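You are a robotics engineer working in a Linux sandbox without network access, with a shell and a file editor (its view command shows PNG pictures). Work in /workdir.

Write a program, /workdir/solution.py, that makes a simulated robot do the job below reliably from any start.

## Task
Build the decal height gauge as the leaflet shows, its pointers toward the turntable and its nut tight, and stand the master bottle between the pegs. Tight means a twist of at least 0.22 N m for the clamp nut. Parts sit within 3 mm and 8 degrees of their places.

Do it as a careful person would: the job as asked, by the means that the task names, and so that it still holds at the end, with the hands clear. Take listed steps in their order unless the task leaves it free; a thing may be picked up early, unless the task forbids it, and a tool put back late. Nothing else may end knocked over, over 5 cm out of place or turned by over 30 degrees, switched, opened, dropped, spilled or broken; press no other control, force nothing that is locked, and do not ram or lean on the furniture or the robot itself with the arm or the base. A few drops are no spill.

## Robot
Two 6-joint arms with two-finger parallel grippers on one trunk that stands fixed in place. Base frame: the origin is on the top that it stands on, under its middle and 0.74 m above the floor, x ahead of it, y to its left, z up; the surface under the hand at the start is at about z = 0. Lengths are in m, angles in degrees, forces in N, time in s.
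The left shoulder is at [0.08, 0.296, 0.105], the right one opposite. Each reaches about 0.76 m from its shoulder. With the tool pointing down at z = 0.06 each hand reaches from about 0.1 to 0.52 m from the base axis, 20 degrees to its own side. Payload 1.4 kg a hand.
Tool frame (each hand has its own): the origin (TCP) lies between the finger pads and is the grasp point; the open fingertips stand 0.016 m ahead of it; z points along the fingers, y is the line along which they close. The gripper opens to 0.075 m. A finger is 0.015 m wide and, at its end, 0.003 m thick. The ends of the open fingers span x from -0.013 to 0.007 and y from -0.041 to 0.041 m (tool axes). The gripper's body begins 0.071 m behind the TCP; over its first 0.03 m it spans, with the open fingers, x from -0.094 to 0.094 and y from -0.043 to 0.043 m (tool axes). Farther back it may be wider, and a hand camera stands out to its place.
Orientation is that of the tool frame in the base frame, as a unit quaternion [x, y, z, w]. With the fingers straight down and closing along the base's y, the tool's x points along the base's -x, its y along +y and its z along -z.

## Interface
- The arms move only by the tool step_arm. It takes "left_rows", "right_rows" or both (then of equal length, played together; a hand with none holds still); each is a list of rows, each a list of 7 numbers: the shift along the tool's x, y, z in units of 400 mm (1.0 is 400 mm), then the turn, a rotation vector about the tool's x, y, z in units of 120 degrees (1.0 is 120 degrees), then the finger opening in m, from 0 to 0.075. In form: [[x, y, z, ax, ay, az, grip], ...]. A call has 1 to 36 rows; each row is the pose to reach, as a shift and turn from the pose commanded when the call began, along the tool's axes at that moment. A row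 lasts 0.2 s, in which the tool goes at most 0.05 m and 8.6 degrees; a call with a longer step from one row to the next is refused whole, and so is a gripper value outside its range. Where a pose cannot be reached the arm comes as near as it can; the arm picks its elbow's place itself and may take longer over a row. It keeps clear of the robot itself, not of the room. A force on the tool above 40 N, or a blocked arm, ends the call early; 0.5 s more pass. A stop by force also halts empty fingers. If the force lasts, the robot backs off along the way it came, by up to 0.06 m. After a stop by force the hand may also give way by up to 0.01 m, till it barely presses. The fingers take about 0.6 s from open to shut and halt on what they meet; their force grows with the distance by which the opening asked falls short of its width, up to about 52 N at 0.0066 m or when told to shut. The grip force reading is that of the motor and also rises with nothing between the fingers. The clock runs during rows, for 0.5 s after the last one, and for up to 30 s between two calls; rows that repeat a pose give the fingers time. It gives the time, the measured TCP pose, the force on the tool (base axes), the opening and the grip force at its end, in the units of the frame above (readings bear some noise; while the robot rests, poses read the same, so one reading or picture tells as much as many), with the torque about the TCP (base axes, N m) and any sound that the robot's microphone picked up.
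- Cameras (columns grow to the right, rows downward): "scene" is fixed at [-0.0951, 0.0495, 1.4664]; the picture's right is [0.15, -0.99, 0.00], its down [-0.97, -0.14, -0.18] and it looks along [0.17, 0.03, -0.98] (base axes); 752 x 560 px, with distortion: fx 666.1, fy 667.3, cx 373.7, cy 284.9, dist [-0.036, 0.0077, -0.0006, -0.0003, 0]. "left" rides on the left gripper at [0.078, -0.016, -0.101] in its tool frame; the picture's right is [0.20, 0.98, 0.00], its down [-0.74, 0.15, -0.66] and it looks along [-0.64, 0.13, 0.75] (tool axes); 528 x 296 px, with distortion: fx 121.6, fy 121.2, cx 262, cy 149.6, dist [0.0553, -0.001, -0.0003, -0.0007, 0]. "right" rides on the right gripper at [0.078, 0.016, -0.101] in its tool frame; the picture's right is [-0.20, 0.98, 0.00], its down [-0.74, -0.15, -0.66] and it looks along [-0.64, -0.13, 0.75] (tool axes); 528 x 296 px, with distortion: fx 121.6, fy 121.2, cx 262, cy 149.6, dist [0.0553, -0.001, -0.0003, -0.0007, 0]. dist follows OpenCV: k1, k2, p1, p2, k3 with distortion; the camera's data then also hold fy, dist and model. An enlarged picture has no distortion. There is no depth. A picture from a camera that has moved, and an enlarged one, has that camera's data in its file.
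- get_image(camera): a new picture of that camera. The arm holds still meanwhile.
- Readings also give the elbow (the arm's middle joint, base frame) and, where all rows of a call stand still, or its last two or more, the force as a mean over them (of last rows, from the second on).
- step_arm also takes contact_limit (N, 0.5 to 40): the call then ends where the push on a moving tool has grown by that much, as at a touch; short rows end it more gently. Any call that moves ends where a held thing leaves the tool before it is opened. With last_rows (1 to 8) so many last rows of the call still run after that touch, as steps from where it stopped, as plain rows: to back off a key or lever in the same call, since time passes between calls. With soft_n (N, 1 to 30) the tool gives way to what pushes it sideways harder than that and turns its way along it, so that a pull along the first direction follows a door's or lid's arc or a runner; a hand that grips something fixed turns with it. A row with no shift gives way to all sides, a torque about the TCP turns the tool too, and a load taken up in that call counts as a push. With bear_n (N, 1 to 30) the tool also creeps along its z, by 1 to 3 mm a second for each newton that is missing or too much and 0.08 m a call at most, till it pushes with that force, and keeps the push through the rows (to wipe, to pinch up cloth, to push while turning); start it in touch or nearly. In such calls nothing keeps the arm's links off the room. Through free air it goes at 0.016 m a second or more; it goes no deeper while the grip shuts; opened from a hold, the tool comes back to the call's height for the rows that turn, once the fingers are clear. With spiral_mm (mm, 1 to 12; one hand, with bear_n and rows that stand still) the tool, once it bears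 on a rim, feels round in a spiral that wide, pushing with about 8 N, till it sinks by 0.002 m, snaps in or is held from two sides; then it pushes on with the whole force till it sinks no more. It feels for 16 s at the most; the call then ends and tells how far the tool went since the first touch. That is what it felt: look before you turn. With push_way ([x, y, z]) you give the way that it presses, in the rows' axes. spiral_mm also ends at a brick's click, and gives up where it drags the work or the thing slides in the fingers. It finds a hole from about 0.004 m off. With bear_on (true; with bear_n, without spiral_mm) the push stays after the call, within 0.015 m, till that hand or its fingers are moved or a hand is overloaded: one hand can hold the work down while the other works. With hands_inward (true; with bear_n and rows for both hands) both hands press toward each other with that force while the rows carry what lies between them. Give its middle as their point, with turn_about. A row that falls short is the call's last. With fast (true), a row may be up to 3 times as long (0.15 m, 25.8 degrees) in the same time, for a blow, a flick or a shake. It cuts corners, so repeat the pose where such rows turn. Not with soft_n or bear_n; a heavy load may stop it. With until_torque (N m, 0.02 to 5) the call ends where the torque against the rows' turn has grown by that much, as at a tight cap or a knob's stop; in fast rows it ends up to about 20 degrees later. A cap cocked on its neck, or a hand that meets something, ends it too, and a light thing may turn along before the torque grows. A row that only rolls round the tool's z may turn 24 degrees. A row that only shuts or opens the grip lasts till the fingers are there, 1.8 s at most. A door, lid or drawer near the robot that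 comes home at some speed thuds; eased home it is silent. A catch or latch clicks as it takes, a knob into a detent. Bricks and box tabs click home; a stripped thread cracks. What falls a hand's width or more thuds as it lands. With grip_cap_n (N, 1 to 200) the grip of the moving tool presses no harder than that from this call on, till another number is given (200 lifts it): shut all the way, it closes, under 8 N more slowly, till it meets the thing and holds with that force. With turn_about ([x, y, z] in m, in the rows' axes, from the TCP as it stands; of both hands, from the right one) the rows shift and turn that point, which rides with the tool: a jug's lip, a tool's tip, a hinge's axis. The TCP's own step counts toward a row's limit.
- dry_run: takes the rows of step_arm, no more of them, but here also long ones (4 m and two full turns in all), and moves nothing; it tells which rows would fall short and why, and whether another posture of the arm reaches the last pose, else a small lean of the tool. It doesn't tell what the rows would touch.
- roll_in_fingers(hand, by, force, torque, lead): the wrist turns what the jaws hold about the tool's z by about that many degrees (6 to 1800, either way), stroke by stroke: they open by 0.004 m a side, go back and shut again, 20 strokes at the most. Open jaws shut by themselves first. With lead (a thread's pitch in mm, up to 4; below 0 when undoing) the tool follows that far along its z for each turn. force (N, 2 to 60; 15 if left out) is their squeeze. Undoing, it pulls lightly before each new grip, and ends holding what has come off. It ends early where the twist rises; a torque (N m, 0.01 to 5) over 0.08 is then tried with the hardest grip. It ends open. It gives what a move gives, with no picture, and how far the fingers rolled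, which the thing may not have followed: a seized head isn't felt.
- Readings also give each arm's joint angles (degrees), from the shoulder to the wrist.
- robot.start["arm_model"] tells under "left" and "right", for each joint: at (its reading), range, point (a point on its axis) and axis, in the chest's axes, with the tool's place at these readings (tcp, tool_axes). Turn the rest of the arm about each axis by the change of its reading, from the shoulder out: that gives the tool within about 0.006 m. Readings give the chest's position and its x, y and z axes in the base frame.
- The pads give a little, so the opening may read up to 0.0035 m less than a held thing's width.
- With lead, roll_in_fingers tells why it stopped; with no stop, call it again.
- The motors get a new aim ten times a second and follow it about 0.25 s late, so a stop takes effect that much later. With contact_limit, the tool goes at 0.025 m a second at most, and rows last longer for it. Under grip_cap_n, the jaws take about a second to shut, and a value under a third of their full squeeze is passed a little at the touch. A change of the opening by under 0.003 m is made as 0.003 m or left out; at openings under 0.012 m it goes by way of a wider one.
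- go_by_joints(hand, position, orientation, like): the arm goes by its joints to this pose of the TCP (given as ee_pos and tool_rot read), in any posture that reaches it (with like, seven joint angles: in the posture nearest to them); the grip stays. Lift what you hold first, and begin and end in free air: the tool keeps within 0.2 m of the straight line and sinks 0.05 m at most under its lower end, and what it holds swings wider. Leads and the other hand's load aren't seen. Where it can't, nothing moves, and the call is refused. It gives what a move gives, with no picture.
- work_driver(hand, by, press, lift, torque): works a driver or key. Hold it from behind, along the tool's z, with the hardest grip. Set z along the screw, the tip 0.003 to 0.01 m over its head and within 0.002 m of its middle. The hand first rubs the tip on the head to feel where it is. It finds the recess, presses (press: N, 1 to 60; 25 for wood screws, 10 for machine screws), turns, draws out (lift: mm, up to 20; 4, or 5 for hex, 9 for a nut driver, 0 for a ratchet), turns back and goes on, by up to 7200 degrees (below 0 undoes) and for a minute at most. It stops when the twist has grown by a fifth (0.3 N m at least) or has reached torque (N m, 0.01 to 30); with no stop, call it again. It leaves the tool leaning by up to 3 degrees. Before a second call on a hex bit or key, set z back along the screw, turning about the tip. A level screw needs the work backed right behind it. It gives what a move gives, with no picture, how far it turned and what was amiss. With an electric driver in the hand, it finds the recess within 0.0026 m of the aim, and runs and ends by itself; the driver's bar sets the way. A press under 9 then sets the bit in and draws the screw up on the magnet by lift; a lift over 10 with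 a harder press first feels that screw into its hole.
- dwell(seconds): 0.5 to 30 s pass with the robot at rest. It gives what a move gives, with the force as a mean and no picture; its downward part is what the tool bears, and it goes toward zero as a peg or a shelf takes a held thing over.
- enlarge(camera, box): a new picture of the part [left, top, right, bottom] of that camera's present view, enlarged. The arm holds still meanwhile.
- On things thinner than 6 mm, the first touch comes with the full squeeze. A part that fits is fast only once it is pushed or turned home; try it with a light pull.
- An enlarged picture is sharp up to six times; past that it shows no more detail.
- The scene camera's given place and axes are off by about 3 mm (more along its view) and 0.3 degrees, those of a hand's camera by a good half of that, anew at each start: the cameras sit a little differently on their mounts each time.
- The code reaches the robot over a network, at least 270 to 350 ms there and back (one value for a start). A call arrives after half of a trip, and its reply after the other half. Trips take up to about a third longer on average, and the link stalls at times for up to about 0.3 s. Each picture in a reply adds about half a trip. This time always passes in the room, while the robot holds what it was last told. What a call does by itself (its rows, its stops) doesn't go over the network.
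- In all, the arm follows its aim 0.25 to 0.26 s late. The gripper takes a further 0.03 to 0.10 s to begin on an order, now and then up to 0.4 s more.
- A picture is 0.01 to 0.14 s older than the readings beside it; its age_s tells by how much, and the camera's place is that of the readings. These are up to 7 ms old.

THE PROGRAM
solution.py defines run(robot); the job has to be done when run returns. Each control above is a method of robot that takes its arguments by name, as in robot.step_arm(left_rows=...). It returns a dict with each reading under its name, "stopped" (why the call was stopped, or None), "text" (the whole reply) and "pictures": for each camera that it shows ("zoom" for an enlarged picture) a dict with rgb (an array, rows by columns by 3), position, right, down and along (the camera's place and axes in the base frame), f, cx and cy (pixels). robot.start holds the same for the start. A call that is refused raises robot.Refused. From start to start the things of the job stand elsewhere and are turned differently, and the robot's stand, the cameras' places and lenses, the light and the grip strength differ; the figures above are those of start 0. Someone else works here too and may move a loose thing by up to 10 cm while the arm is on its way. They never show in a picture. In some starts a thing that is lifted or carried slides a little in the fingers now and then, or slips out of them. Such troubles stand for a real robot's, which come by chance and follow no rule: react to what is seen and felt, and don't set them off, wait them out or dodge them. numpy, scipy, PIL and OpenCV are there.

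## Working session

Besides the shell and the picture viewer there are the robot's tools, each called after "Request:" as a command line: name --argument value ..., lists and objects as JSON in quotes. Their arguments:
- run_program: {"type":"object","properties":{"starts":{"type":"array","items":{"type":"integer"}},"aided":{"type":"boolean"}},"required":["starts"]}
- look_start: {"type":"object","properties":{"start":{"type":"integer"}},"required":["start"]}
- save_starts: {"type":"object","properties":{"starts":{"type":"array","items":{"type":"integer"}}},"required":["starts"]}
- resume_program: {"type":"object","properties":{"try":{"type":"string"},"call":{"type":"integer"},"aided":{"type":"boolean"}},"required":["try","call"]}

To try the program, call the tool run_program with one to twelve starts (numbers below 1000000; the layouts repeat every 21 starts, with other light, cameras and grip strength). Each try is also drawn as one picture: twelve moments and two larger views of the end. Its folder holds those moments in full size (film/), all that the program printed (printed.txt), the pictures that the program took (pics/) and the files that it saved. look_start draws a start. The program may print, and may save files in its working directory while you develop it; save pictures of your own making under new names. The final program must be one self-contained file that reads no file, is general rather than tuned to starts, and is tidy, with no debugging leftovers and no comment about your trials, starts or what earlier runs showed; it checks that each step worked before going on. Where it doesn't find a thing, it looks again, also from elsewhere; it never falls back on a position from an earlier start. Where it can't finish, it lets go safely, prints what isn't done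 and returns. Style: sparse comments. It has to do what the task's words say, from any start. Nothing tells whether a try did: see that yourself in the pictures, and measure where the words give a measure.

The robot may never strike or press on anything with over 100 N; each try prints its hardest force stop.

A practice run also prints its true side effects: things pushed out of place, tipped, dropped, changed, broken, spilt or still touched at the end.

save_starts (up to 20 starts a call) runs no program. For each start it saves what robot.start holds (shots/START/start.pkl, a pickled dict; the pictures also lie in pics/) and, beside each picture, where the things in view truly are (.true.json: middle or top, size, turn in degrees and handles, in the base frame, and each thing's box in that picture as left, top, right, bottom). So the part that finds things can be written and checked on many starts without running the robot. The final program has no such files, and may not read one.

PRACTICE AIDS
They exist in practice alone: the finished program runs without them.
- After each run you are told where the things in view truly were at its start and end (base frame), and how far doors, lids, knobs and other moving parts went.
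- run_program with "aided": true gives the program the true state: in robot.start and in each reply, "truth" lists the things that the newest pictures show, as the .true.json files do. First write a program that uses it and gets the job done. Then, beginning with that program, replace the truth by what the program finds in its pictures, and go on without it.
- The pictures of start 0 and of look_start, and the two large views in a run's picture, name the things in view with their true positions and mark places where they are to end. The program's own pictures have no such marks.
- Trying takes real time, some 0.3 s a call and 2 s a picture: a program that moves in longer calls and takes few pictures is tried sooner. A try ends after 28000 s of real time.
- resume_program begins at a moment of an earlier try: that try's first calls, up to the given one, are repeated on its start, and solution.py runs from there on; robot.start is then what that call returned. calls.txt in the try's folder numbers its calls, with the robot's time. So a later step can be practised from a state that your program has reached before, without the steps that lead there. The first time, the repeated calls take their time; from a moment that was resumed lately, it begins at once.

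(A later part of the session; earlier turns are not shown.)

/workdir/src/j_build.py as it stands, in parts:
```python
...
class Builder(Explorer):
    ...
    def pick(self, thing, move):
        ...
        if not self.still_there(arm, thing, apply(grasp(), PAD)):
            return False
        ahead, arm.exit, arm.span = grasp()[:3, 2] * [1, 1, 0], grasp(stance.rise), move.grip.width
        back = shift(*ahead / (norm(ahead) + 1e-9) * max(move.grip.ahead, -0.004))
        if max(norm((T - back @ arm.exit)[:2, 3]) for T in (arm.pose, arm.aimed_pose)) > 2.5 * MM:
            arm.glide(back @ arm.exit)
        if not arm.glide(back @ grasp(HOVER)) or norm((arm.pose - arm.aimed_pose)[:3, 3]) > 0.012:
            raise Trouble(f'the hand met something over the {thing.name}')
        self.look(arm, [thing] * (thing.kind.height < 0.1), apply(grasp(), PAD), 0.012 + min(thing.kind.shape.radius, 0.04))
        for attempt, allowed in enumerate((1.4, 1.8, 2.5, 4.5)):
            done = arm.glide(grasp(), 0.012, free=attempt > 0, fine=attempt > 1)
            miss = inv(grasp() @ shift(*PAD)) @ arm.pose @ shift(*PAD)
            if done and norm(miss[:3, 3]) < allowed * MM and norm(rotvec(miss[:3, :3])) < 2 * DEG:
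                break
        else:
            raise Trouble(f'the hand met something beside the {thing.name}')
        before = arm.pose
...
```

Request:
run_program --starts '[1058,2007,2008,2009,2010,2011,2012,2013,2014,2015,2016,2017]' --aided true

```text
start 1058: the program ran to its end; ended at 153 s after 89 calls; force stops 0; side effects: none; picture: runs/039_start1058/film.png
truly, at the start (base frame, m): bronze bush middle [0.332, 0.432, 0.011], turned 38.0 degrees; thrust bearing middle [0.114, 0.502, 0.006], turned 56.0 degrees; turntable cross middle [0.179, 0.673, 0.007], turned 72.0 degrees; centring peg middle [0.28, 0.603, 0.017], turned -90.0 degrees; centring peg middle [0.28, 0.558, 0.017], turned -90.0 degrees; centring peg middle [0.28, 0.513, 0.017], turned -90.0 degrees; centring peg middle [0.28, 0.468, 0.017], turned -90.0 degrees; square column middle [-0.096, 0.178, 0.01], turned -86.0 degrees; yellow spacer middle [0.318, 0.162, 0.008], turned 125.0 degrees; yellow pointer middle [0.181, -0.013, 0.006], turned -172.0 degrees; green spacer middle [0.345, 0.231, 0.014], turned 128.0 degrees; green pointer middle [0.347, -0.151, 0.006], turned -152.0 degrees; orange spacer middle [0.378, 0.048, 0.023], turned 113.0 degrees; orange pointer middle [0.132, 0.063, 0.006], turned 167.0 degrees; purple spacer middle [0.216, 0.053, 0.01], turned -178.0 degrees; purple pointer middle [0.167, -0.088, 0.006], turned 166.0 degrees
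truly, at the end (base frame, m): bronze bush middle [0.332, 0.432, 0.011], turned 38.0 degrees; turntable cross middle [0.179, 0.673, 0.007], turned 72.0 degrees; centring peg middle [0.28, 0.603, 0.017], turned -90.0 degrees; centring peg middle [0.28, 0.558, 0.017], turned -90.0 degrees; centring peg middle [0.28, 0.513, 0.017], turned -90.0 degrees; centring peg middle [0.28, 0.468, 0.017], turned -90.0 degrees; square column middle [-0.096, 0.178, 0.01], turned -86.0 degrees; yellow spacer middle [0.318, 0.162, 0.008], turned 125.0 degrees; yellow pointer middle [0.181, -0.013, 0.006], turned -172.0 degrees; green spacer middle [0.345, 0.231, 0.014], turned 128.0 degrees; green pointer middle [0.347, -0.151, 0.006], turned -152.0 degrees; orange spacer middle [0.378, 0.048, 0.023], turned 113.0 degrees; orange pointer middle [0.132, 0.063, 0.006], turned 167.0 degrees; purple spacer middle [0.216, 0.053, 0.01], turned -178.0 degrees; purple pointer middle [0.167, -0.088, 0.006], turned 166.0 degrees; thick washer middle [0.373, -0.032, 0.005], turned -151.0 degrees
TypeError("can't multiply sequence by non-int of type 'numpy.bool'")

start 2007: the program ran to its end; ended at 163 s after 117 calls; force stops 0; side effects: none; picture: runs/039_start2007/film.png
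truly, at the start (base frame, m): bronze bush middle [0.469, -0.25, 0.011], turned -8.0 degrees; thrust bearing middle [0.287, 0.013, 0.006], turned -89.0 degrees; turntable cross middle [0.158, -0.007, 0.007], turned 178.0 degrees; centring peg middle [0.38, 0.158, 0.017], turned -90.0 degrees; centring peg middle [0.38, 0.113, 0.017], turned -90.0 degrees; centring peg middle [0.38, 0.068, 0.017], turned -90.0 degrees; square column middle [0.163, -0.195, 0.103], turned 85.0 degrees; yellow spacer middle [0.055, -0.479, 0.008], turned -21.0 degrees; yellow pointer middle [0.29, -0.397, 0.006], turned -173.0 degrees; green spacer middle [0.428, -0.158, 0.014], turned -66.0 degrees; green pointer middle [0.264, -0.555, 0.006], turned 174.0 degrees; orange spacer middle [0.486, -0.538, 0.023], turned 70.0 degrees; orange pointer middle [0.325, -0.334, 0.006], turned -177.0 degrees; purple spacer middle [0.2, -0.318, 0.01], turned 124.0 degrees; purple pointer middle [0.45, -0.435, 0.006], turned 6.0 degrees; thick washer middle [0.098, -0.541, 0.005], turned 17.0 degrees
truly, at the end (base frame, m): bronze bush middle [0.469, -0.25, 0.011], turned -8.0 degrees; thrust bearing middle [0.287, 0.013, 0.006], turned -89.0 degrees; turntable cross middle [0.158, -0.007, 0.007], turned 178.0 degrees; centring peg middle [0.38, 0.158, 0.017], turned -90.0 degrees; centring peg middle [0.38, 0.113, 0.017], turned -90.0 degrees; centring peg middle [0.38, 0.068, 0.017], turned -90.0 degrees; square column middle [0.163, -0.195, 0.103], turned 85.0 degrees; yellow spacer middle [0.055, -0.479, 0.008], turned -21.0 degrees; yellow pointer middle [0.29, -0.397, 0.006], turned -173.0 degrees; green spacer middle [0.428, -0.158, 0.014], turned -66.0 degrees; green pointer middle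 [0.264, -0.555, 0.006], turned 174.0 degrees; orange spacer middle [0.486, -0.538, 0.023], turned 70.0 degrees; orange pointer middle [0.325, -0.334, 0.006], turned -177.0 degrees; purple spacer middle [0.2, -0.318, 0.01], turned 124.0 degrees; purple pointer middle [0.45, -0.435, 0.006], turned 6.0 degrees; thick washer middle [0.098, -0.541, 0.005], turned 17.0 degrees
TypeError("can't multiply sequence by non-int of type 'numpy.bool'")

start 2008: the program ran to its end; ended at 108 s after 76 calls; force stops 0; side effects: none; picture: runs/039_start2008/film.png
truly, at the start (base frame, m): bronze bush middle [0.209, 0.357, 0.011], turned -165.0 degrees; thrust bearing middle [0.248, 0.425, 0.006], turned -18.0 degrees; turntable cross middle [0.181, 0.619, 0.007], turned 122.0 degrees; centring peg middle [0.38, 0.603, 0.017], turned -90.0 degrees; centring peg middle [0.38, 0.558, 0.017], turned -90.0 degrees; centring peg middle [0.38, 0.513, 0.017], turned -90.0 degrees; centring peg middle [0.352, 0.404, 0.014], turned -121.0 degrees; square column middle [0.176, 0.098, 0.103], turned -170.0 degrees; yellow spacer middle [0.322, -0.174, 0.008], turned 46.0 degrees; yellow pointer middle [0.285, -0.016, 0.006], turned -170.0 degrees; green spacer middle [0.49, 0.102, 0.014], turned -57.0 degrees; green pointer middle [0.267, -0.121, 0.006], turned -172.0 degrees; orange spacer middle [0.425, -0.143, 0.023], turned 39.0 degrees; orange pointer middle [0.323, 0.062, 0.006], turned -121.0 degrees; purple spacer middle [0.475, 0.054, 0.01], turned -85.0 degrees; purple pointer middle [0.325, -0.069, 0.006], turned -180.0 degrees
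truly, at the end (base frame, m): bronze bush middle [0.209, 0.357, 0.011], turned -165.0 degrees; thrust bearing middle [0.248, 0.425, 0.006], turned -18.0 degrees; turntable cross middle [0.181, 0.619, 0.007], turned 122.0 degrees; centring peg middle [0.38, 0.603, 0.017], turned -90.0 degrees; centring peg middle [0.38, 0.558, 0.017], turned -90.0 degrees; centring peg middle [0.38, 0.513, 0.017], turned -90.0 degrees; centring peg middle [0.352, 0.404, 0.014], turned -121.0 degrees; square column middle [0.176, 0.098, 0.103], turned -170.0 degrees; yellow spacer middle [0.322, -0.174, 0.008], turned 46.0 degrees; yellow pointer middle [0.285, -0.016, 0.006], turned -170.0 degrees; green spacer middle [0.49, 0.102, 0.014], turned -57.0 degrees; green pointer middle [0.267, -0.121, 0.006], turned -172.0 degrees; orange spacer middle [0.425, -0.143, 0.023], turned 39.0 degrees; orange pointer middle [0.323, 0.062, 0.006], turned -121.0 degrees; purple spacer middle [0.475, 0.054, 0.01], turned -85.0 degrees; purple pointer middle [0.325, -0.069, 0.006], turned -180.0 degrees
TypeError("can't multiply sequence by non-int of type 'numpy.bool'")

start 2009: the program ran to its end; ended at 115 s after 78 calls; force stops 0; side effects: none; picture: runs/039_start2009/film.png
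truly, at the start (base frame, m): bronze bush middle [0.227, 0.466, 0.011], turned -110.0 degrees; thrust bearing middle [0.502, 0.628, 0.006], turned 105.0 degrees; turntable cross middle [0.201, 0.621, 0.007], turned -113.0 degrees; centring peg middle [0.38, 0.603, 0.017], turned -90.0 degrees; centring peg middle [0.38, 0.558, 0.017], turned -90.0 degrees; centring peg middle [0.38, 0.513, 0.017], turned -90.0 degrees; centring peg middle [0.438, 0.366, 0.014], turned -133.0 degrees; square column middle [0.211, 0.124, 0.103], turned -132.0 degrees; yellow spacer middle [0.089, 0.104, 0.008], turned -30.0 degrees; yellow pointer middle [0.342, -0.012, 0.006], turned -161.0 degrees; green spacer middle [0.243, 0.407, 0.014], turned -31.0 degrees; green pointer middle [0.416, -0.144, 0.006], turned 151.0 degrees; orange spacer middle [0.207, -0.147, 0.023], turned 94.0 degrees; orange pointer middle [0.299, 0.069, 0.006], turned -173.0 degrees; purple spacer middle [0.13, 0.217, 0.01], turned 155.0 degrees; purple pointer middle [0.213, -0.012, 0.006], turned -8.0 degrees
truly, at the end (base frame, m): bronze bush middle [0.227, 0.466, 0.011], turned -110.0 degrees; thrust bearing middle [0.502, 0.628, 0.006], turned 105.0 degrees; turntable cross middle [0.201, 0.621, 0.007], turned -113.0 degrees; centring peg middle [0.38, 0.603, 0.017], turned -90.0 degrees; centring peg middle [0.38, 0.558, 0.017], turned -90.0 degrees; centring peg middle [0.38, 0.513, 0.017], turned -90.0 degrees; centring peg middle [0.438, 0.366, 0.014], turned -133.0 degrees; square column middle [0.211, 0.124, 0.103], turned -132.0 degrees; yellow spacer middle [0.089, 0.104, 0.008], turned -30.0 degrees; yellow pointer middle [0.342, -0.012, 0.006], turned -161.0 degrees; green spacer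 middle [0.243, 0.407, 0.014], turned -31.0 degrees; green pointer middle [0.416, -0.144, 0.006], turned 151.0 degrees; orange spacer middle [0.207, -0.147, 0.023], turned 94.0 degrees; orange pointer middle [0.299, 0.069, 0.006], turned -173.0 degrees; purple spacer middle [0.13, 0.217, 0.01], turned 155.0 degrees; purple pointer middle [0.213, -0.012, 0.006], turned -8.0 degrees
TypeError("can't multiply sequence by non-int of type 'numpy.bool'")

start 2010: the program ran to its end; ended at 157 s after 89 calls; force stops 0; side effects: none; picture: runs/039_start2010/film.png
truly, at the start (base frame, m): bronze bush middle [0.243, 0.499, 0.011], turned -118.0 degrees; thrust bearing middle [0.551, 0.443, 0.006], turned 0.0 degrees; turntable cross middle [0.237, 0.609, 0.007], turned 62.0 degrees; centring peg middle [0.365, 0.64, 0.014], turned 116.0 degrees; centring peg middle [0.38, 0.558, 0.017], turned -90.0 degrees; centring peg middle [0.38, 0.513, 0.017], turned -90.0 degrees; centring peg middle [0.374, 0.431, 0.014], turned 54.0 degrees; square column middle [0.25, 0.396, 0.103], turned -103.0 degrees; yellow spacer middle [0.467, 0.206, 0.008], turned -84.0 degrees; yellow pointer middle [0.217, 0.064, 0.006], turned 123.0 degrees; green spacer middle [0.171, 0.248, 0.014], turned -147.0 degrees; green pointer middle [0.291, -0.018, 0.006], turned -177.0 degrees; orange spacer middle [0.229, -0.182, 0.023], turned -83.0 degrees; orange pointer middle [0.337, 0.076, 0.006], turned -179.0 degrees; purple spacer middle [0.34, -0.219, 0.01], turned -112.0 degrees; purple pointer middle [0.356, -0.108, 0.006], turned 3.0 degrees
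truly, at the end (base frame, m): bronze bush middle [0.243, 0.499, 0.011], turned -118.0 degrees; thrust bearing middle [0.551, 0.443, 0.006], turned 0.0 degrees; turntable cross middle [0.237, 0.609, 0.007], turned 62.0 degrees; centring peg middle [0.365, 0.64, 0.014], turned 116.0 degrees; centring peg middle [0.38, 0.558, 0.017], turned -90.0 degrees; centring peg middle [0.38, 0.513, 0.017], turned -90.0 degrees; centring peg middle [0.374, 0.431, 0.014], turned 54.0 degrees; square column middle [0.25, 0.396, 0.103], turned -103.0 degrees; yellow spacer middle [0.467, 0.206, 0.008], turned -84.0 degrees; yellow pointer middle [0.217, 0.064, 0.006], turned 123.0 degrees; green spacer middle [0.171, 0.248, 0.014], turned -147.0 degrees; green pointer middle [0.291, -0.018, 0.006], turned -177.0 degrees; orange spacer middle [0.229, -0.182, 0.023], turned -83.0 degrees; orange pointer middle [0.337, 0.076, 0.006], turned -179.0 degrees; purple spacer middle [0.34, -0.219, 0.01], turned -112.0 degrees; purple pointer middle [0.356, -0.108, 0.006], turned 3.0 degrees
TypeError("can't multiply sequence by non-int of type 'numpy.bool'")

start 2011: the program ran to its end; ended at 113 s after 75 calls; force stops 0; side effects: none; picture: runs/039_start2011/film.png
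truly, at the start (base frame, m): bronze bush middle [0.293, 0.141, 0.011], turned -34.0 degrees; thrust bearing middle [0.503, 0.08, 0.006], turned 96.0 degrees; turntable cross middle [0.199, 0.121, 0.007], turned -68.0 degrees; centring peg middle [0.414, 0.263, 0.014], turned -72.0 degrees; centring peg middle [0.38, 0.158, 0.017], turned -90.0 degrees; centring peg middle [0.38, 0.113, 0.017], turned -90.0 degrees; centring peg middle [0.38, 0.068, 0.017], turned -90.0 degrees; square column middle [0.231, -0.383, 0.103], turned -23.0 degrees; yellow spacer middle [0.136, -0.497, 0.008], turned -68.0 degrees; yellow pointer middle [0.317, -0.416, 0.006], turned -174.0 degrees; green spacer middle [0.289, -0.329, 0.014], turned 162.0 degrees; green pointer middle [0.29, -0.575, 0.006], turned 16.0 degrees; orange spacer middle [0.119, -0.17, 0.023], turned -168.0 degrees; orange pointer middle [0.43, -0.244, 0.006], turned -173.0 degrees; purple spacer middle [0.366, -0.515, 0.01], turned 104.0 degrees; purple pointer middle [0.292, -0.498, 0.006], turned -157.0 degrees
truly, at the end (base frame, m): bronze bush middle [0.293, 0.141, 0.011], turned -34.0 degrees; thrust bearing middle [0.503, 0.08, 0.006], turned 96.0 degrees; turntable cross middle [0.199, 0.121, 0.007], turned -68.0 degrees; centring peg middle [0.414, 0.263, 0.014], turned -72.0 degrees; centring peg middle [0.38, 0.158, 0.017], turned -90.0 degrees; centring peg middle [0.38, 0.113, 0.017], turned -90.0 degrees; centring peg middle [0.38, 0.068, 0.017], turned -90.0 degrees; square column middle [0.231, -0.383, 0.103], turned -23.0 degrees; yellow spacer middle [0.136, -0.497, 0.008], turned -68.0 degrees; yellow pointer middle [0.317, -0.416, 0.006], turned -174.0 degrees; green spacer middle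 [0.289, -0.329, 0.014], turned 162.0 degrees; green pointer middle [0.29, -0.575, 0.006], turned 16.0 degrees; orange spacer middle [0.119, -0.17, 0.023], turned -168.0 degrees; orange pointer middle [0.43, -0.244, 0.006], turned -173.0 degrees; purple spacer middle [0.366, -0.515, 0.01], turned 104.0 degrees; purple pointer middle [0.292, -0.498, 0.006], turned -157.0 degrees
TypeError("can't multiply sequence by non-int of type 'numpy.bool'")

start 2012: the simulator could not run this start; take another

start 2013: the program ran to its end; ended at 122 s after 76 calls; force stops 0; side effects: none; picture: runs/039_start2013/film.png
truly, at the start (base frame, m): bronze bush middle [0.034, -0.076, 0.011], turned 30.0 degrees; thrust bearing middle [0.208, 0.092, 0.006], turned 36.0 degrees; turntable cross middle [-0.193, 0.019, 0.007], turned 153.0 degrees; centring peg middle [-0.016, 0.2, 0.017], turned -45.0 degrees; centring peg middle [0.016, 0.168, 0.017], turned -45.0 degrees; centring peg middle [0.048, 0.136, 0.017], turned -45.0 degrees; centring peg middle [0.08, 0.104, 0.017], turned -45.0 degrees; square column middle [0.429, -0.116, 0.103], turned 111.0 degrees; yellow spacer middle [0.225, -0.338, 0.008], turned -159.0 degrees; yellow pointer middle [0.349, -0.304, 0.006], turned -116.0 degrees; green spacer middle [0.55, -0.246, 0.014], turned -19.0 degrees; green pointer middle [0.506, -0.345, 0.006], turned 158.0 degrees; orange spacer middle [0.363, -0.481, 0.023], turned -118.0 degrees; orange pointer middle [0.315, -0.229, 0.006], turned -142.0 degrees; purple spacer middle [0.182, -0.312, 0.01], turned -65.0 degrees; purple pointer middle [0.408, -0.334, 0.006], turned 43.0 degrees
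truly, at the end (base frame, m): bronze bush middle [0.034, -0.076, 0.011], turned 30.0 degrees; thrust bearing middle [0.208, 0.092, 0.006], turned 36.0 degrees; turntable cross middle [-0.193, 0.019, 0.007], turned 153.0 degrees; centring peg middle [-0.016, 0.2, 0.017], turned -45.0 degrees; centring peg middle [0.016, 0.168, 0.017], turned -45.0 degrees; centring peg middle [0.048, 0.136, 0.017], turned -45.0 degrees; centring peg middle [0.08, 0.104, 0.017], turned -45.0 degrees; square column middle [0.429, -0.116, 0.103], turned 111.0 degrees; yellow spacer middle [0.225, -0.338, 0.008], turned -159.0 degrees; yellow pointer middle [0.349, -0.304, 0.006], turned -116.0 degrees; green spacer middle [0.55, -0.246, 0.014], turned -19.0 degrees; green pointer middle [0.506, -0.345, 0.006], turned 158.0 degrees; orange spacer middle [0.363, -0.481, 0.023], turned -118.0 degrees; orange pointer middle [0.315, -0.229, 0.006], turned -142.0 degrees; purple spacer middle [0.182, -0.312, 0.01], turned -65.0 degrees; purple pointer middle [0.408, -0.334, 0.006], turned 43.0 degrees
TypeError("can't multiply sequence by non-int of type 'numpy.bool'")

start 2014: the program ran to its end; ended at 127 s after 77 calls; force stops 0; side effects: none; picture: runs/039_start2014/film.png
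truly, at the start (base frame, m): bronze bush middle [0.385, -0.178, 0.011], turned -107.0 degrees; thrust bearing middle [0.426, -0.007, 0.006], turned -118.0 degrees; turntable cross middle [0.525, 0.056, 0.007], turned -81.0 degrees; centring peg middle [0.38, 0.203, 0.017], turned -90.0 degrees; centring peg middle [0.38, 0.158, 0.017], turned -90.0 degrees; centring peg middle [0.38, 0.113, 0.017], turned -90.0 degrees; centring peg middle [0.38, 0.068, 0.017], turned -90.0 degrees; square column middle [0.481, -0.507, 0.103], turned 29.0 degrees; yellow spacer middle [0.465, -0.24, 0.008], turned -7.0 degrees; yellow pointer middle [0.225, -0.318, 0.006], turned 156.0 degrees; green spacer middle [0.322, -0.298, 0.014], turned 157.0 degrees; green pointer middle [0.24, -0.418, 0.006], turned 177.0 degrees; orange spacer middle [0.183, -0.121, 0.023], turned -25.0 degrees; orange pointer middle [0.341, -0.355, 0.006], turned -177.0 degrees; purple spacer middle [0.483, -0.428, 0.01], turned -10.0 degrees; purple pointer middle [0.273, -0.495, 0.006], turned 148.0 degrees
truly, at the end (base frame, m): bronze bush middle [0.385, -0.178, 0.011], turned -107.0 degrees; thrust bearing middle [0.426, -0.007, 0.006], turned -118.0 degrees; turntable cross middle [0.525, 0.056, 0.007], turned -81.0 degrees; centring peg middle [0.38, 0.203, 0.017], turned -90.0 degrees; centring peg middle [0.38, 0.158, 0.017], turned -90.0 degrees; centring peg middle [0.38, 0.113, 0.017], turned -90.0 degrees; centring peg middle [0.38, 0.068, 0.017], turned -90.0 degrees; square column middle [0.481, -0.507, 0.103], turned 29.0 degrees; yellow spacer middle [0.465, -0.24, 0.008], turned -7.0 degrees; yellow pointer middle [0.225, -0.318, 0.006], turned 156.0 degrees; green spacer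 middle [0.322, -0.298, 0.014], turned 157.0 degrees; green pointer middle [0.24, -0.418, 0.006], turned 177.0 degrees; orange spacer middle [0.183, -0.121, 0.023], turned -25.0 degrees; orange pointer middle [0.341, -0.355, 0.006], turned -177.0 degrees; purple spacer middle [0.483, -0.428, 0.01], turned -10.0 degrees; purple pointer middle [0.273, -0.495, 0.006], turned 148.0 degrees
TypeError("can't multiply sequence by non-int of type 'numpy.bool'")

start 2015: the program ran to its end; ended at 138 s after 88 calls; force stops 0; side effects: none; picture: runs/039_start2015/film.png
truly, at the start (base frame, m): thrust bearing middle [0.685, 0.197, 0.006], turned 98.0 degrees; turntable cross middle [0.548, 0.446, 0.007], turned -57.0 degrees; centring peg middle [0.701, 0.478, 0.014], turned -11.0 degrees; centring peg middle [0.663, 0.338, 0.017], turned -135.0 degrees; centring peg middle [0.631, 0.306, 0.017], turned -135.0 degrees; centring peg middle [0.531, 0.213, 0.007], turned 114.0 degrees; square column middle [0.504, 0.206, 0.103], turned -138.0 degrees; yellow spacer middle [0.243, -0.206, 0.008], turned -94.0 degrees; yellow pointer middle [0.145, 0.034, 0.006], turned 142.0 degrees; green spacer middle [-0.016, -0.084, 0.014], turned -48.0 degrees; green pointer middle [0.165, -0.169, 0.006], turned 115.0 degrees; orange spacer middle [0.176, 0.118, 0.023], turned 41.0 degrees; orange pointer middle [0.243, 0.035, 0.006], turned 112.0 degrees; purple spacer middle [0.011, 0.149, 0.01], turned 45.0 degrees; purple pointer middle [0.197, -0.102, 0.006], turned 117.0 degrees; thick washer middle [0.33, -0.137, 0.005], turned 78.0 degrees
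truly, at the end (base frame, m): bronze bush middle [0.246, 0.267, 0.011], turned -3.0 degrees; thrust bearing middle [0.685, 0.197, 0.006], turned 98.0 degrees; turntable cross middle [0.548, 0.446, 0.007], turned -57.0 degrees; centring peg middle [0.701, 0.478, 0.014], turned -11.0 degrees; centring peg middle [0.663, 0.338, 0.017], turned -135.0 degrees; centring peg middle [0.631, 0.306, 0.017], turned -135.0 degrees; centring peg middle [0.531, 0.213, 0.007], turned 114.0 degrees; square column middle [0.504, 0.206, 0.103], turned -138.0 degrees; yellow spacer middle [0.243, -0.206, 0.008], turned -94.0 degrees; yellow pointer middle [0.145, 0.034, 0.006], turned 142.0 degrees; green spacer middle [-0.016, -0.084, 0.014], turned -48.0 degrees; green pointer middle [0.165, -0.169, 0.006], turned 115.0 degrees; orange spacer middle [0.176, 0.118, 0.023], turned 41.0 degrees; orange pointer middle [0.243, 0.035, 0.006], turned 112.0 degrees; purple spacer middle [0.011, 0.149, 0.01], turned 45.0 degrees; purple pointer middle [0.197, -0.102, 0.006], turned 117.0 degrees
TypeError("can't multiply sequence by non-int of type 'numpy.bool'")

start 2016: the program ran to its end; ended at 139 s after 88 calls; force stops 0; side effects: none; picture: runs/039_start2016/film.png
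truly, at the start (base frame, m): bronze bush middle [0.125, 0.001, 0.011], turned -69.0 degrees; thrust bearing middle [0.291, 0.355, 0.006], turned -179.0 degrees; turntable cross middle [0.193, 0.535, 0.007], turned -11.0 degrees; centring peg middle [0.38, 0.553, 0.017], turned -90.0 degrees; centring peg middle [0.38, 0.508, 0.017], turned -90.0 degrees; centring peg middle [0.38, 0.463, 0.017], turned -90.0 degrees; centring peg middle [0.385, 0.382, 0.014], turned 50.0 degrees; square column middle [0.446, 0.103, 0.103], turned -75.0 degrees; yellow spacer middle [0.14, 0.136, 0.008], turned -124.0 degrees; yellow pointer middle [0.29, -0.053, 0.006], turned -169.0 degrees; green spacer middle [0.415, 0.219, 0.014], turned -153.0 degrees; green pointer middle [0.397, -0.197, 0.006], turned -147.0 degrees; orange spacer middle [0.031, -0.16, 0.023], turned 29.0 degrees; orange pointer middle [0.284, 0.026, 0.006], turned -168.0 degrees; purple spacer middle [0.473, -0.038, 0.01], turned 8.0 degrees; purple pointer middle [0.404, -0.103, 0.006], turned -180.0 degrees
truly, at the end (base frame, m): bronze bush middle [0.125, 0.001, 0.011], turned -69.0 degrees; thrust bearing middle [0.291, 0.355, 0.006], turned -179.0 degrees; turntable cross middle [0.193, 0.535, 0.007], turned -11.0 degrees; centring peg middle [0.38, 0.553, 0.017], turned -90.0 degrees; centring peg middle [0.38, 0.508, 0.017], turned -90.0 degrees; centring peg middle [0.38, 0.463, 0.017], turned -90.0 degrees; centring peg middle [0.385, 0.382, 0.014], turned 50.0 degrees; square column middle [0.446, 0.103, 0.103], turned -75.0 degrees; yellow spacer middle [0.14, 0.136, 0.008], turned -124.0 degrees; yellow pointer middle [0.29, -0.053, 0.006], turned -169.0 degrees; green spacer middle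 [0.415, 0.219, 0.014], turned -153.0 degrees; green pointer middle [0.397, -0.197, 0.006], turned -147.0 degrees; orange spacer middle [0.031, -0.16, 0.023], turned 29.0 degrees; orange pointer middle [0.284, 0.026, 0.006], turned -168.0 degrees; purple spacer middle [0.473, -0.038, 0.01], turned 8.0 degrees; purple pointer middle [0.404, -0.103, 0.006], turned -180.0 degrees
TypeError("can't multiply sequence by non-int of type 'numpy.bool'")

start 2017: the program ran to its end; ended at 243 s after 183 calls; force stops 0; side effects: none; picture: runs/039_start2017/film.png
truly, at the start (base frame, m): bronze bush middle [0.297, 0.68, 0.011], turned 120.0 degrees; thrust bearing middle [0.314, 0.411, 0.006], turned -20.0 degrees; turntable cross middle [0.084, 0.478, 0.007], turned 120.0 degrees; centring peg middle [0.334, 0.645, 0.014], turned -82.0 degrees; centring peg middle [0.38, 0.558, 0.017], turned -90.0 degrees; centring peg middle [0.38, 0.513, 0.017], turned -90.0 degrees; centring peg middle [0.38, 0.468, 0.017], turned -90.0 degrees; square column middle [0.319, -0.187, 0.103], turned 83.0 degrees; yellow spacer middle [0.419, 0.18, 0.008], turned 5.0 degrees; yellow pointer middle [0.266, -0.016, 0.006], turned -173.0 degrees; green spacer middle [0.377, -0.196, 0.014], turned 34.0 degrees; green pointer middle [0.363, -0.121, 0.006], turned 179.0 degrees; orange spacer middle [0.158, 0.092, 0.023], turned 17.0 degrees; orange pointer middle [0.268, 0.046, 0.006], turned -161.0 degrees; purple spacer middle [0.468, -0.155, 0.01], turned -17.0 degrees; purple pointer middle [0.373, -0.061, 0.006], turned -166.0 degrees
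truly, at the end (base frame, m): bronze bush middle [0.297, 0.68, 0.011], turned 120.0 degrees; thrust bearing middle [0.314, 0.411, 0.006], turned -20.0 degrees; turntable cross middle [0.084, 0.478, 0.007], turned 120.0 degrees; centring peg middle [0.334, 0.645, 0.014], turned -82.0 degrees; centring peg middle [0.38, 0.558, 0.017], turned -90.0 degrees; centring peg middle [0.38, 0.513, 0.017], turned -90.0 degrees; centring peg middle [0.38, 0.468, 0.017], turned -90.0 degrees; square column middle [0.319, -0.187, 0.103], turned 83.0 degrees; yellow spacer middle [0.419, 0.18, 0.008], turned 5.0 degrees; yellow pointer middle [0.266, -0.016, 0.006], turned -173.0 degrees; green spacer middle [0.377, -0.196, 0.014], turned 34.0 degrees; green pointer middle [0.363, -0.121, 0.006], turned 179.0 degrees; orange spacer middle [0.158, 0.092, 0.023], turned 17.0 degrees; orange pointer middle [0.268, 0.046, 0.006], turned -161.0 degrees; purple spacer middle [0.468, -0.155, 0.01], turned -17.0 degrees; purple pointer middle [0.373, -0.061, 0.006], turned -166.0 degrees
TypeError("can't multiply sequence by non-int of type 'numpy.bool'")
```

```bash
cd /workdir; sed -i 's/self.look(arm, \[thing\] \* (thing.kind.height < 0.1), /self.look(arm, [thing] if thing.kind.height < 0.1 else [], /' src/j_build.py; grep -n "\] \* (" src/*.py; python build.py dev/w.py
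```

```text
src/c_vision.py:23:        P = X[near] * (1 - 0.6 * MM / depth[near, None])
src/d_model.py:92:        uv = x * (1 + self.lens[0] * (x @ x) + self.lens[1] * (x @ x) ** 2) * self.focal + self.centre
src/d_model.py:179:        return sum(-weight * jacobian(frames, centre)[2] * (np.arange(6) <= last) for centre, weight, last
src/e_sight.py:56:        noise[:3, :3] += np.outer(*[ray @ T[:3, :3] * (flaw + 0.0005)] * 2)
src/j_build.py:122:        focus = [thing] + [station.parent] * (station.parent not in (None, self.plate))
src/k_nut.py:134:    undone = [name for name in ORDER if not fitter.things[name].placed] + ['tightening the nut'] * (not fitter.tight)
```

Request:
run_program --starts '[1058]' --aided true

```text
start 1058: the program ran to its end; ended at 1825 s after 696 calls; force stops 0; side effects: none; picture: runs/040_start1058/film.png
truly, at the start (base frame, m): bronze bush middle [0.332, 0.432, 0.011], turned 38.0 degrees; thrust bearing middle [0.114, 0.502, 0.006], turned 56.0 degrees; turntable cross middle [0.179, 0.673, 0.007], turned 72.0 degrees; centring peg middle [0.28, 0.603, 0.017], turned -90.0 degrees; centring peg middle [0.28, 0.558, 0.017], turned -90.0 degrees; centring peg middle [0.28, 0.513, 0.017], turned -90.0 degrees; centring peg middle [0.28, 0.468, 0.017], turned -90.0 degrees; square column middle [-0.096, 0.178, 0.01], turned -86.0 degrees; yellow spacer middle [0.318, 0.162, 0.008], turned 125.0 degrees; yellow pointer middle [0.181, -0.013, 0.006], turned -172.0 degrees; green spacer middle [0.345, 0.231, 0.014], turned 128.0 degrees; green pointer middle [0.347, -0.151, 0.006], turned -152.0 degrees; orange spacer middle [0.378, 0.048, 0.023], turned 113.0 degrees; orange pointer middle [0.132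, 0.063, 0.006], turned 167.0 degrees; purple spacer middle [0.216, 0.053, 0.01], turned -178.0 degrees; purple pointer middle [0.167, -0.088, 0.006], turned 166.0 degrees
truly, at the end (base frame, m): turntable cross middle [0.194, 0.269, 0.03], turned -180.0 degrees; centring peg middle [0.225, 0.24, 0.039], turned -164.0 degrees; centring peg middle [0.164, 0.3, 0.039], turned -101.0 degrees; centring peg middle [0.164, 0.238, 0.04], turned -145.0 degrees; centring peg middle [0.224, 0.3, 0.039], turned 170.0 degrees; square column middle [0.195, 0.162, 0.116], turned 92.0 degrees; yellow spacer middle [0.195, 0.162, 0.045], turned 137.0 degrees; yellow pointer middle [0.194, 0.186, 0.059], turned -88.0 degrees; green spacer middle [0.195, 0.162, 0.079], turned 145.0 degrees; green pointer middle [0.194, 0.186, 0.099], turned -88.0 degrees; orange spacer middle [0.195, 0.163, 0.128], turned 146.0 degrees; orange pointer middle [0.195, 0.187, 0.156], turned -89.0 degrees; purple pointer middle [0.196, 0.186, 0.188], turned -92.0 degrees; thick washer middle [0.195, 0.162, 0.198], turned -155.0 degrees; master bottle middle [0.193, 0.267, 0.141], turned -96.0 degrees; clamp nut middle [0.195, 0.162, 0.213], turned -141.0 degrees
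nut tightened; the motors read 0.61 N m
DONE
```

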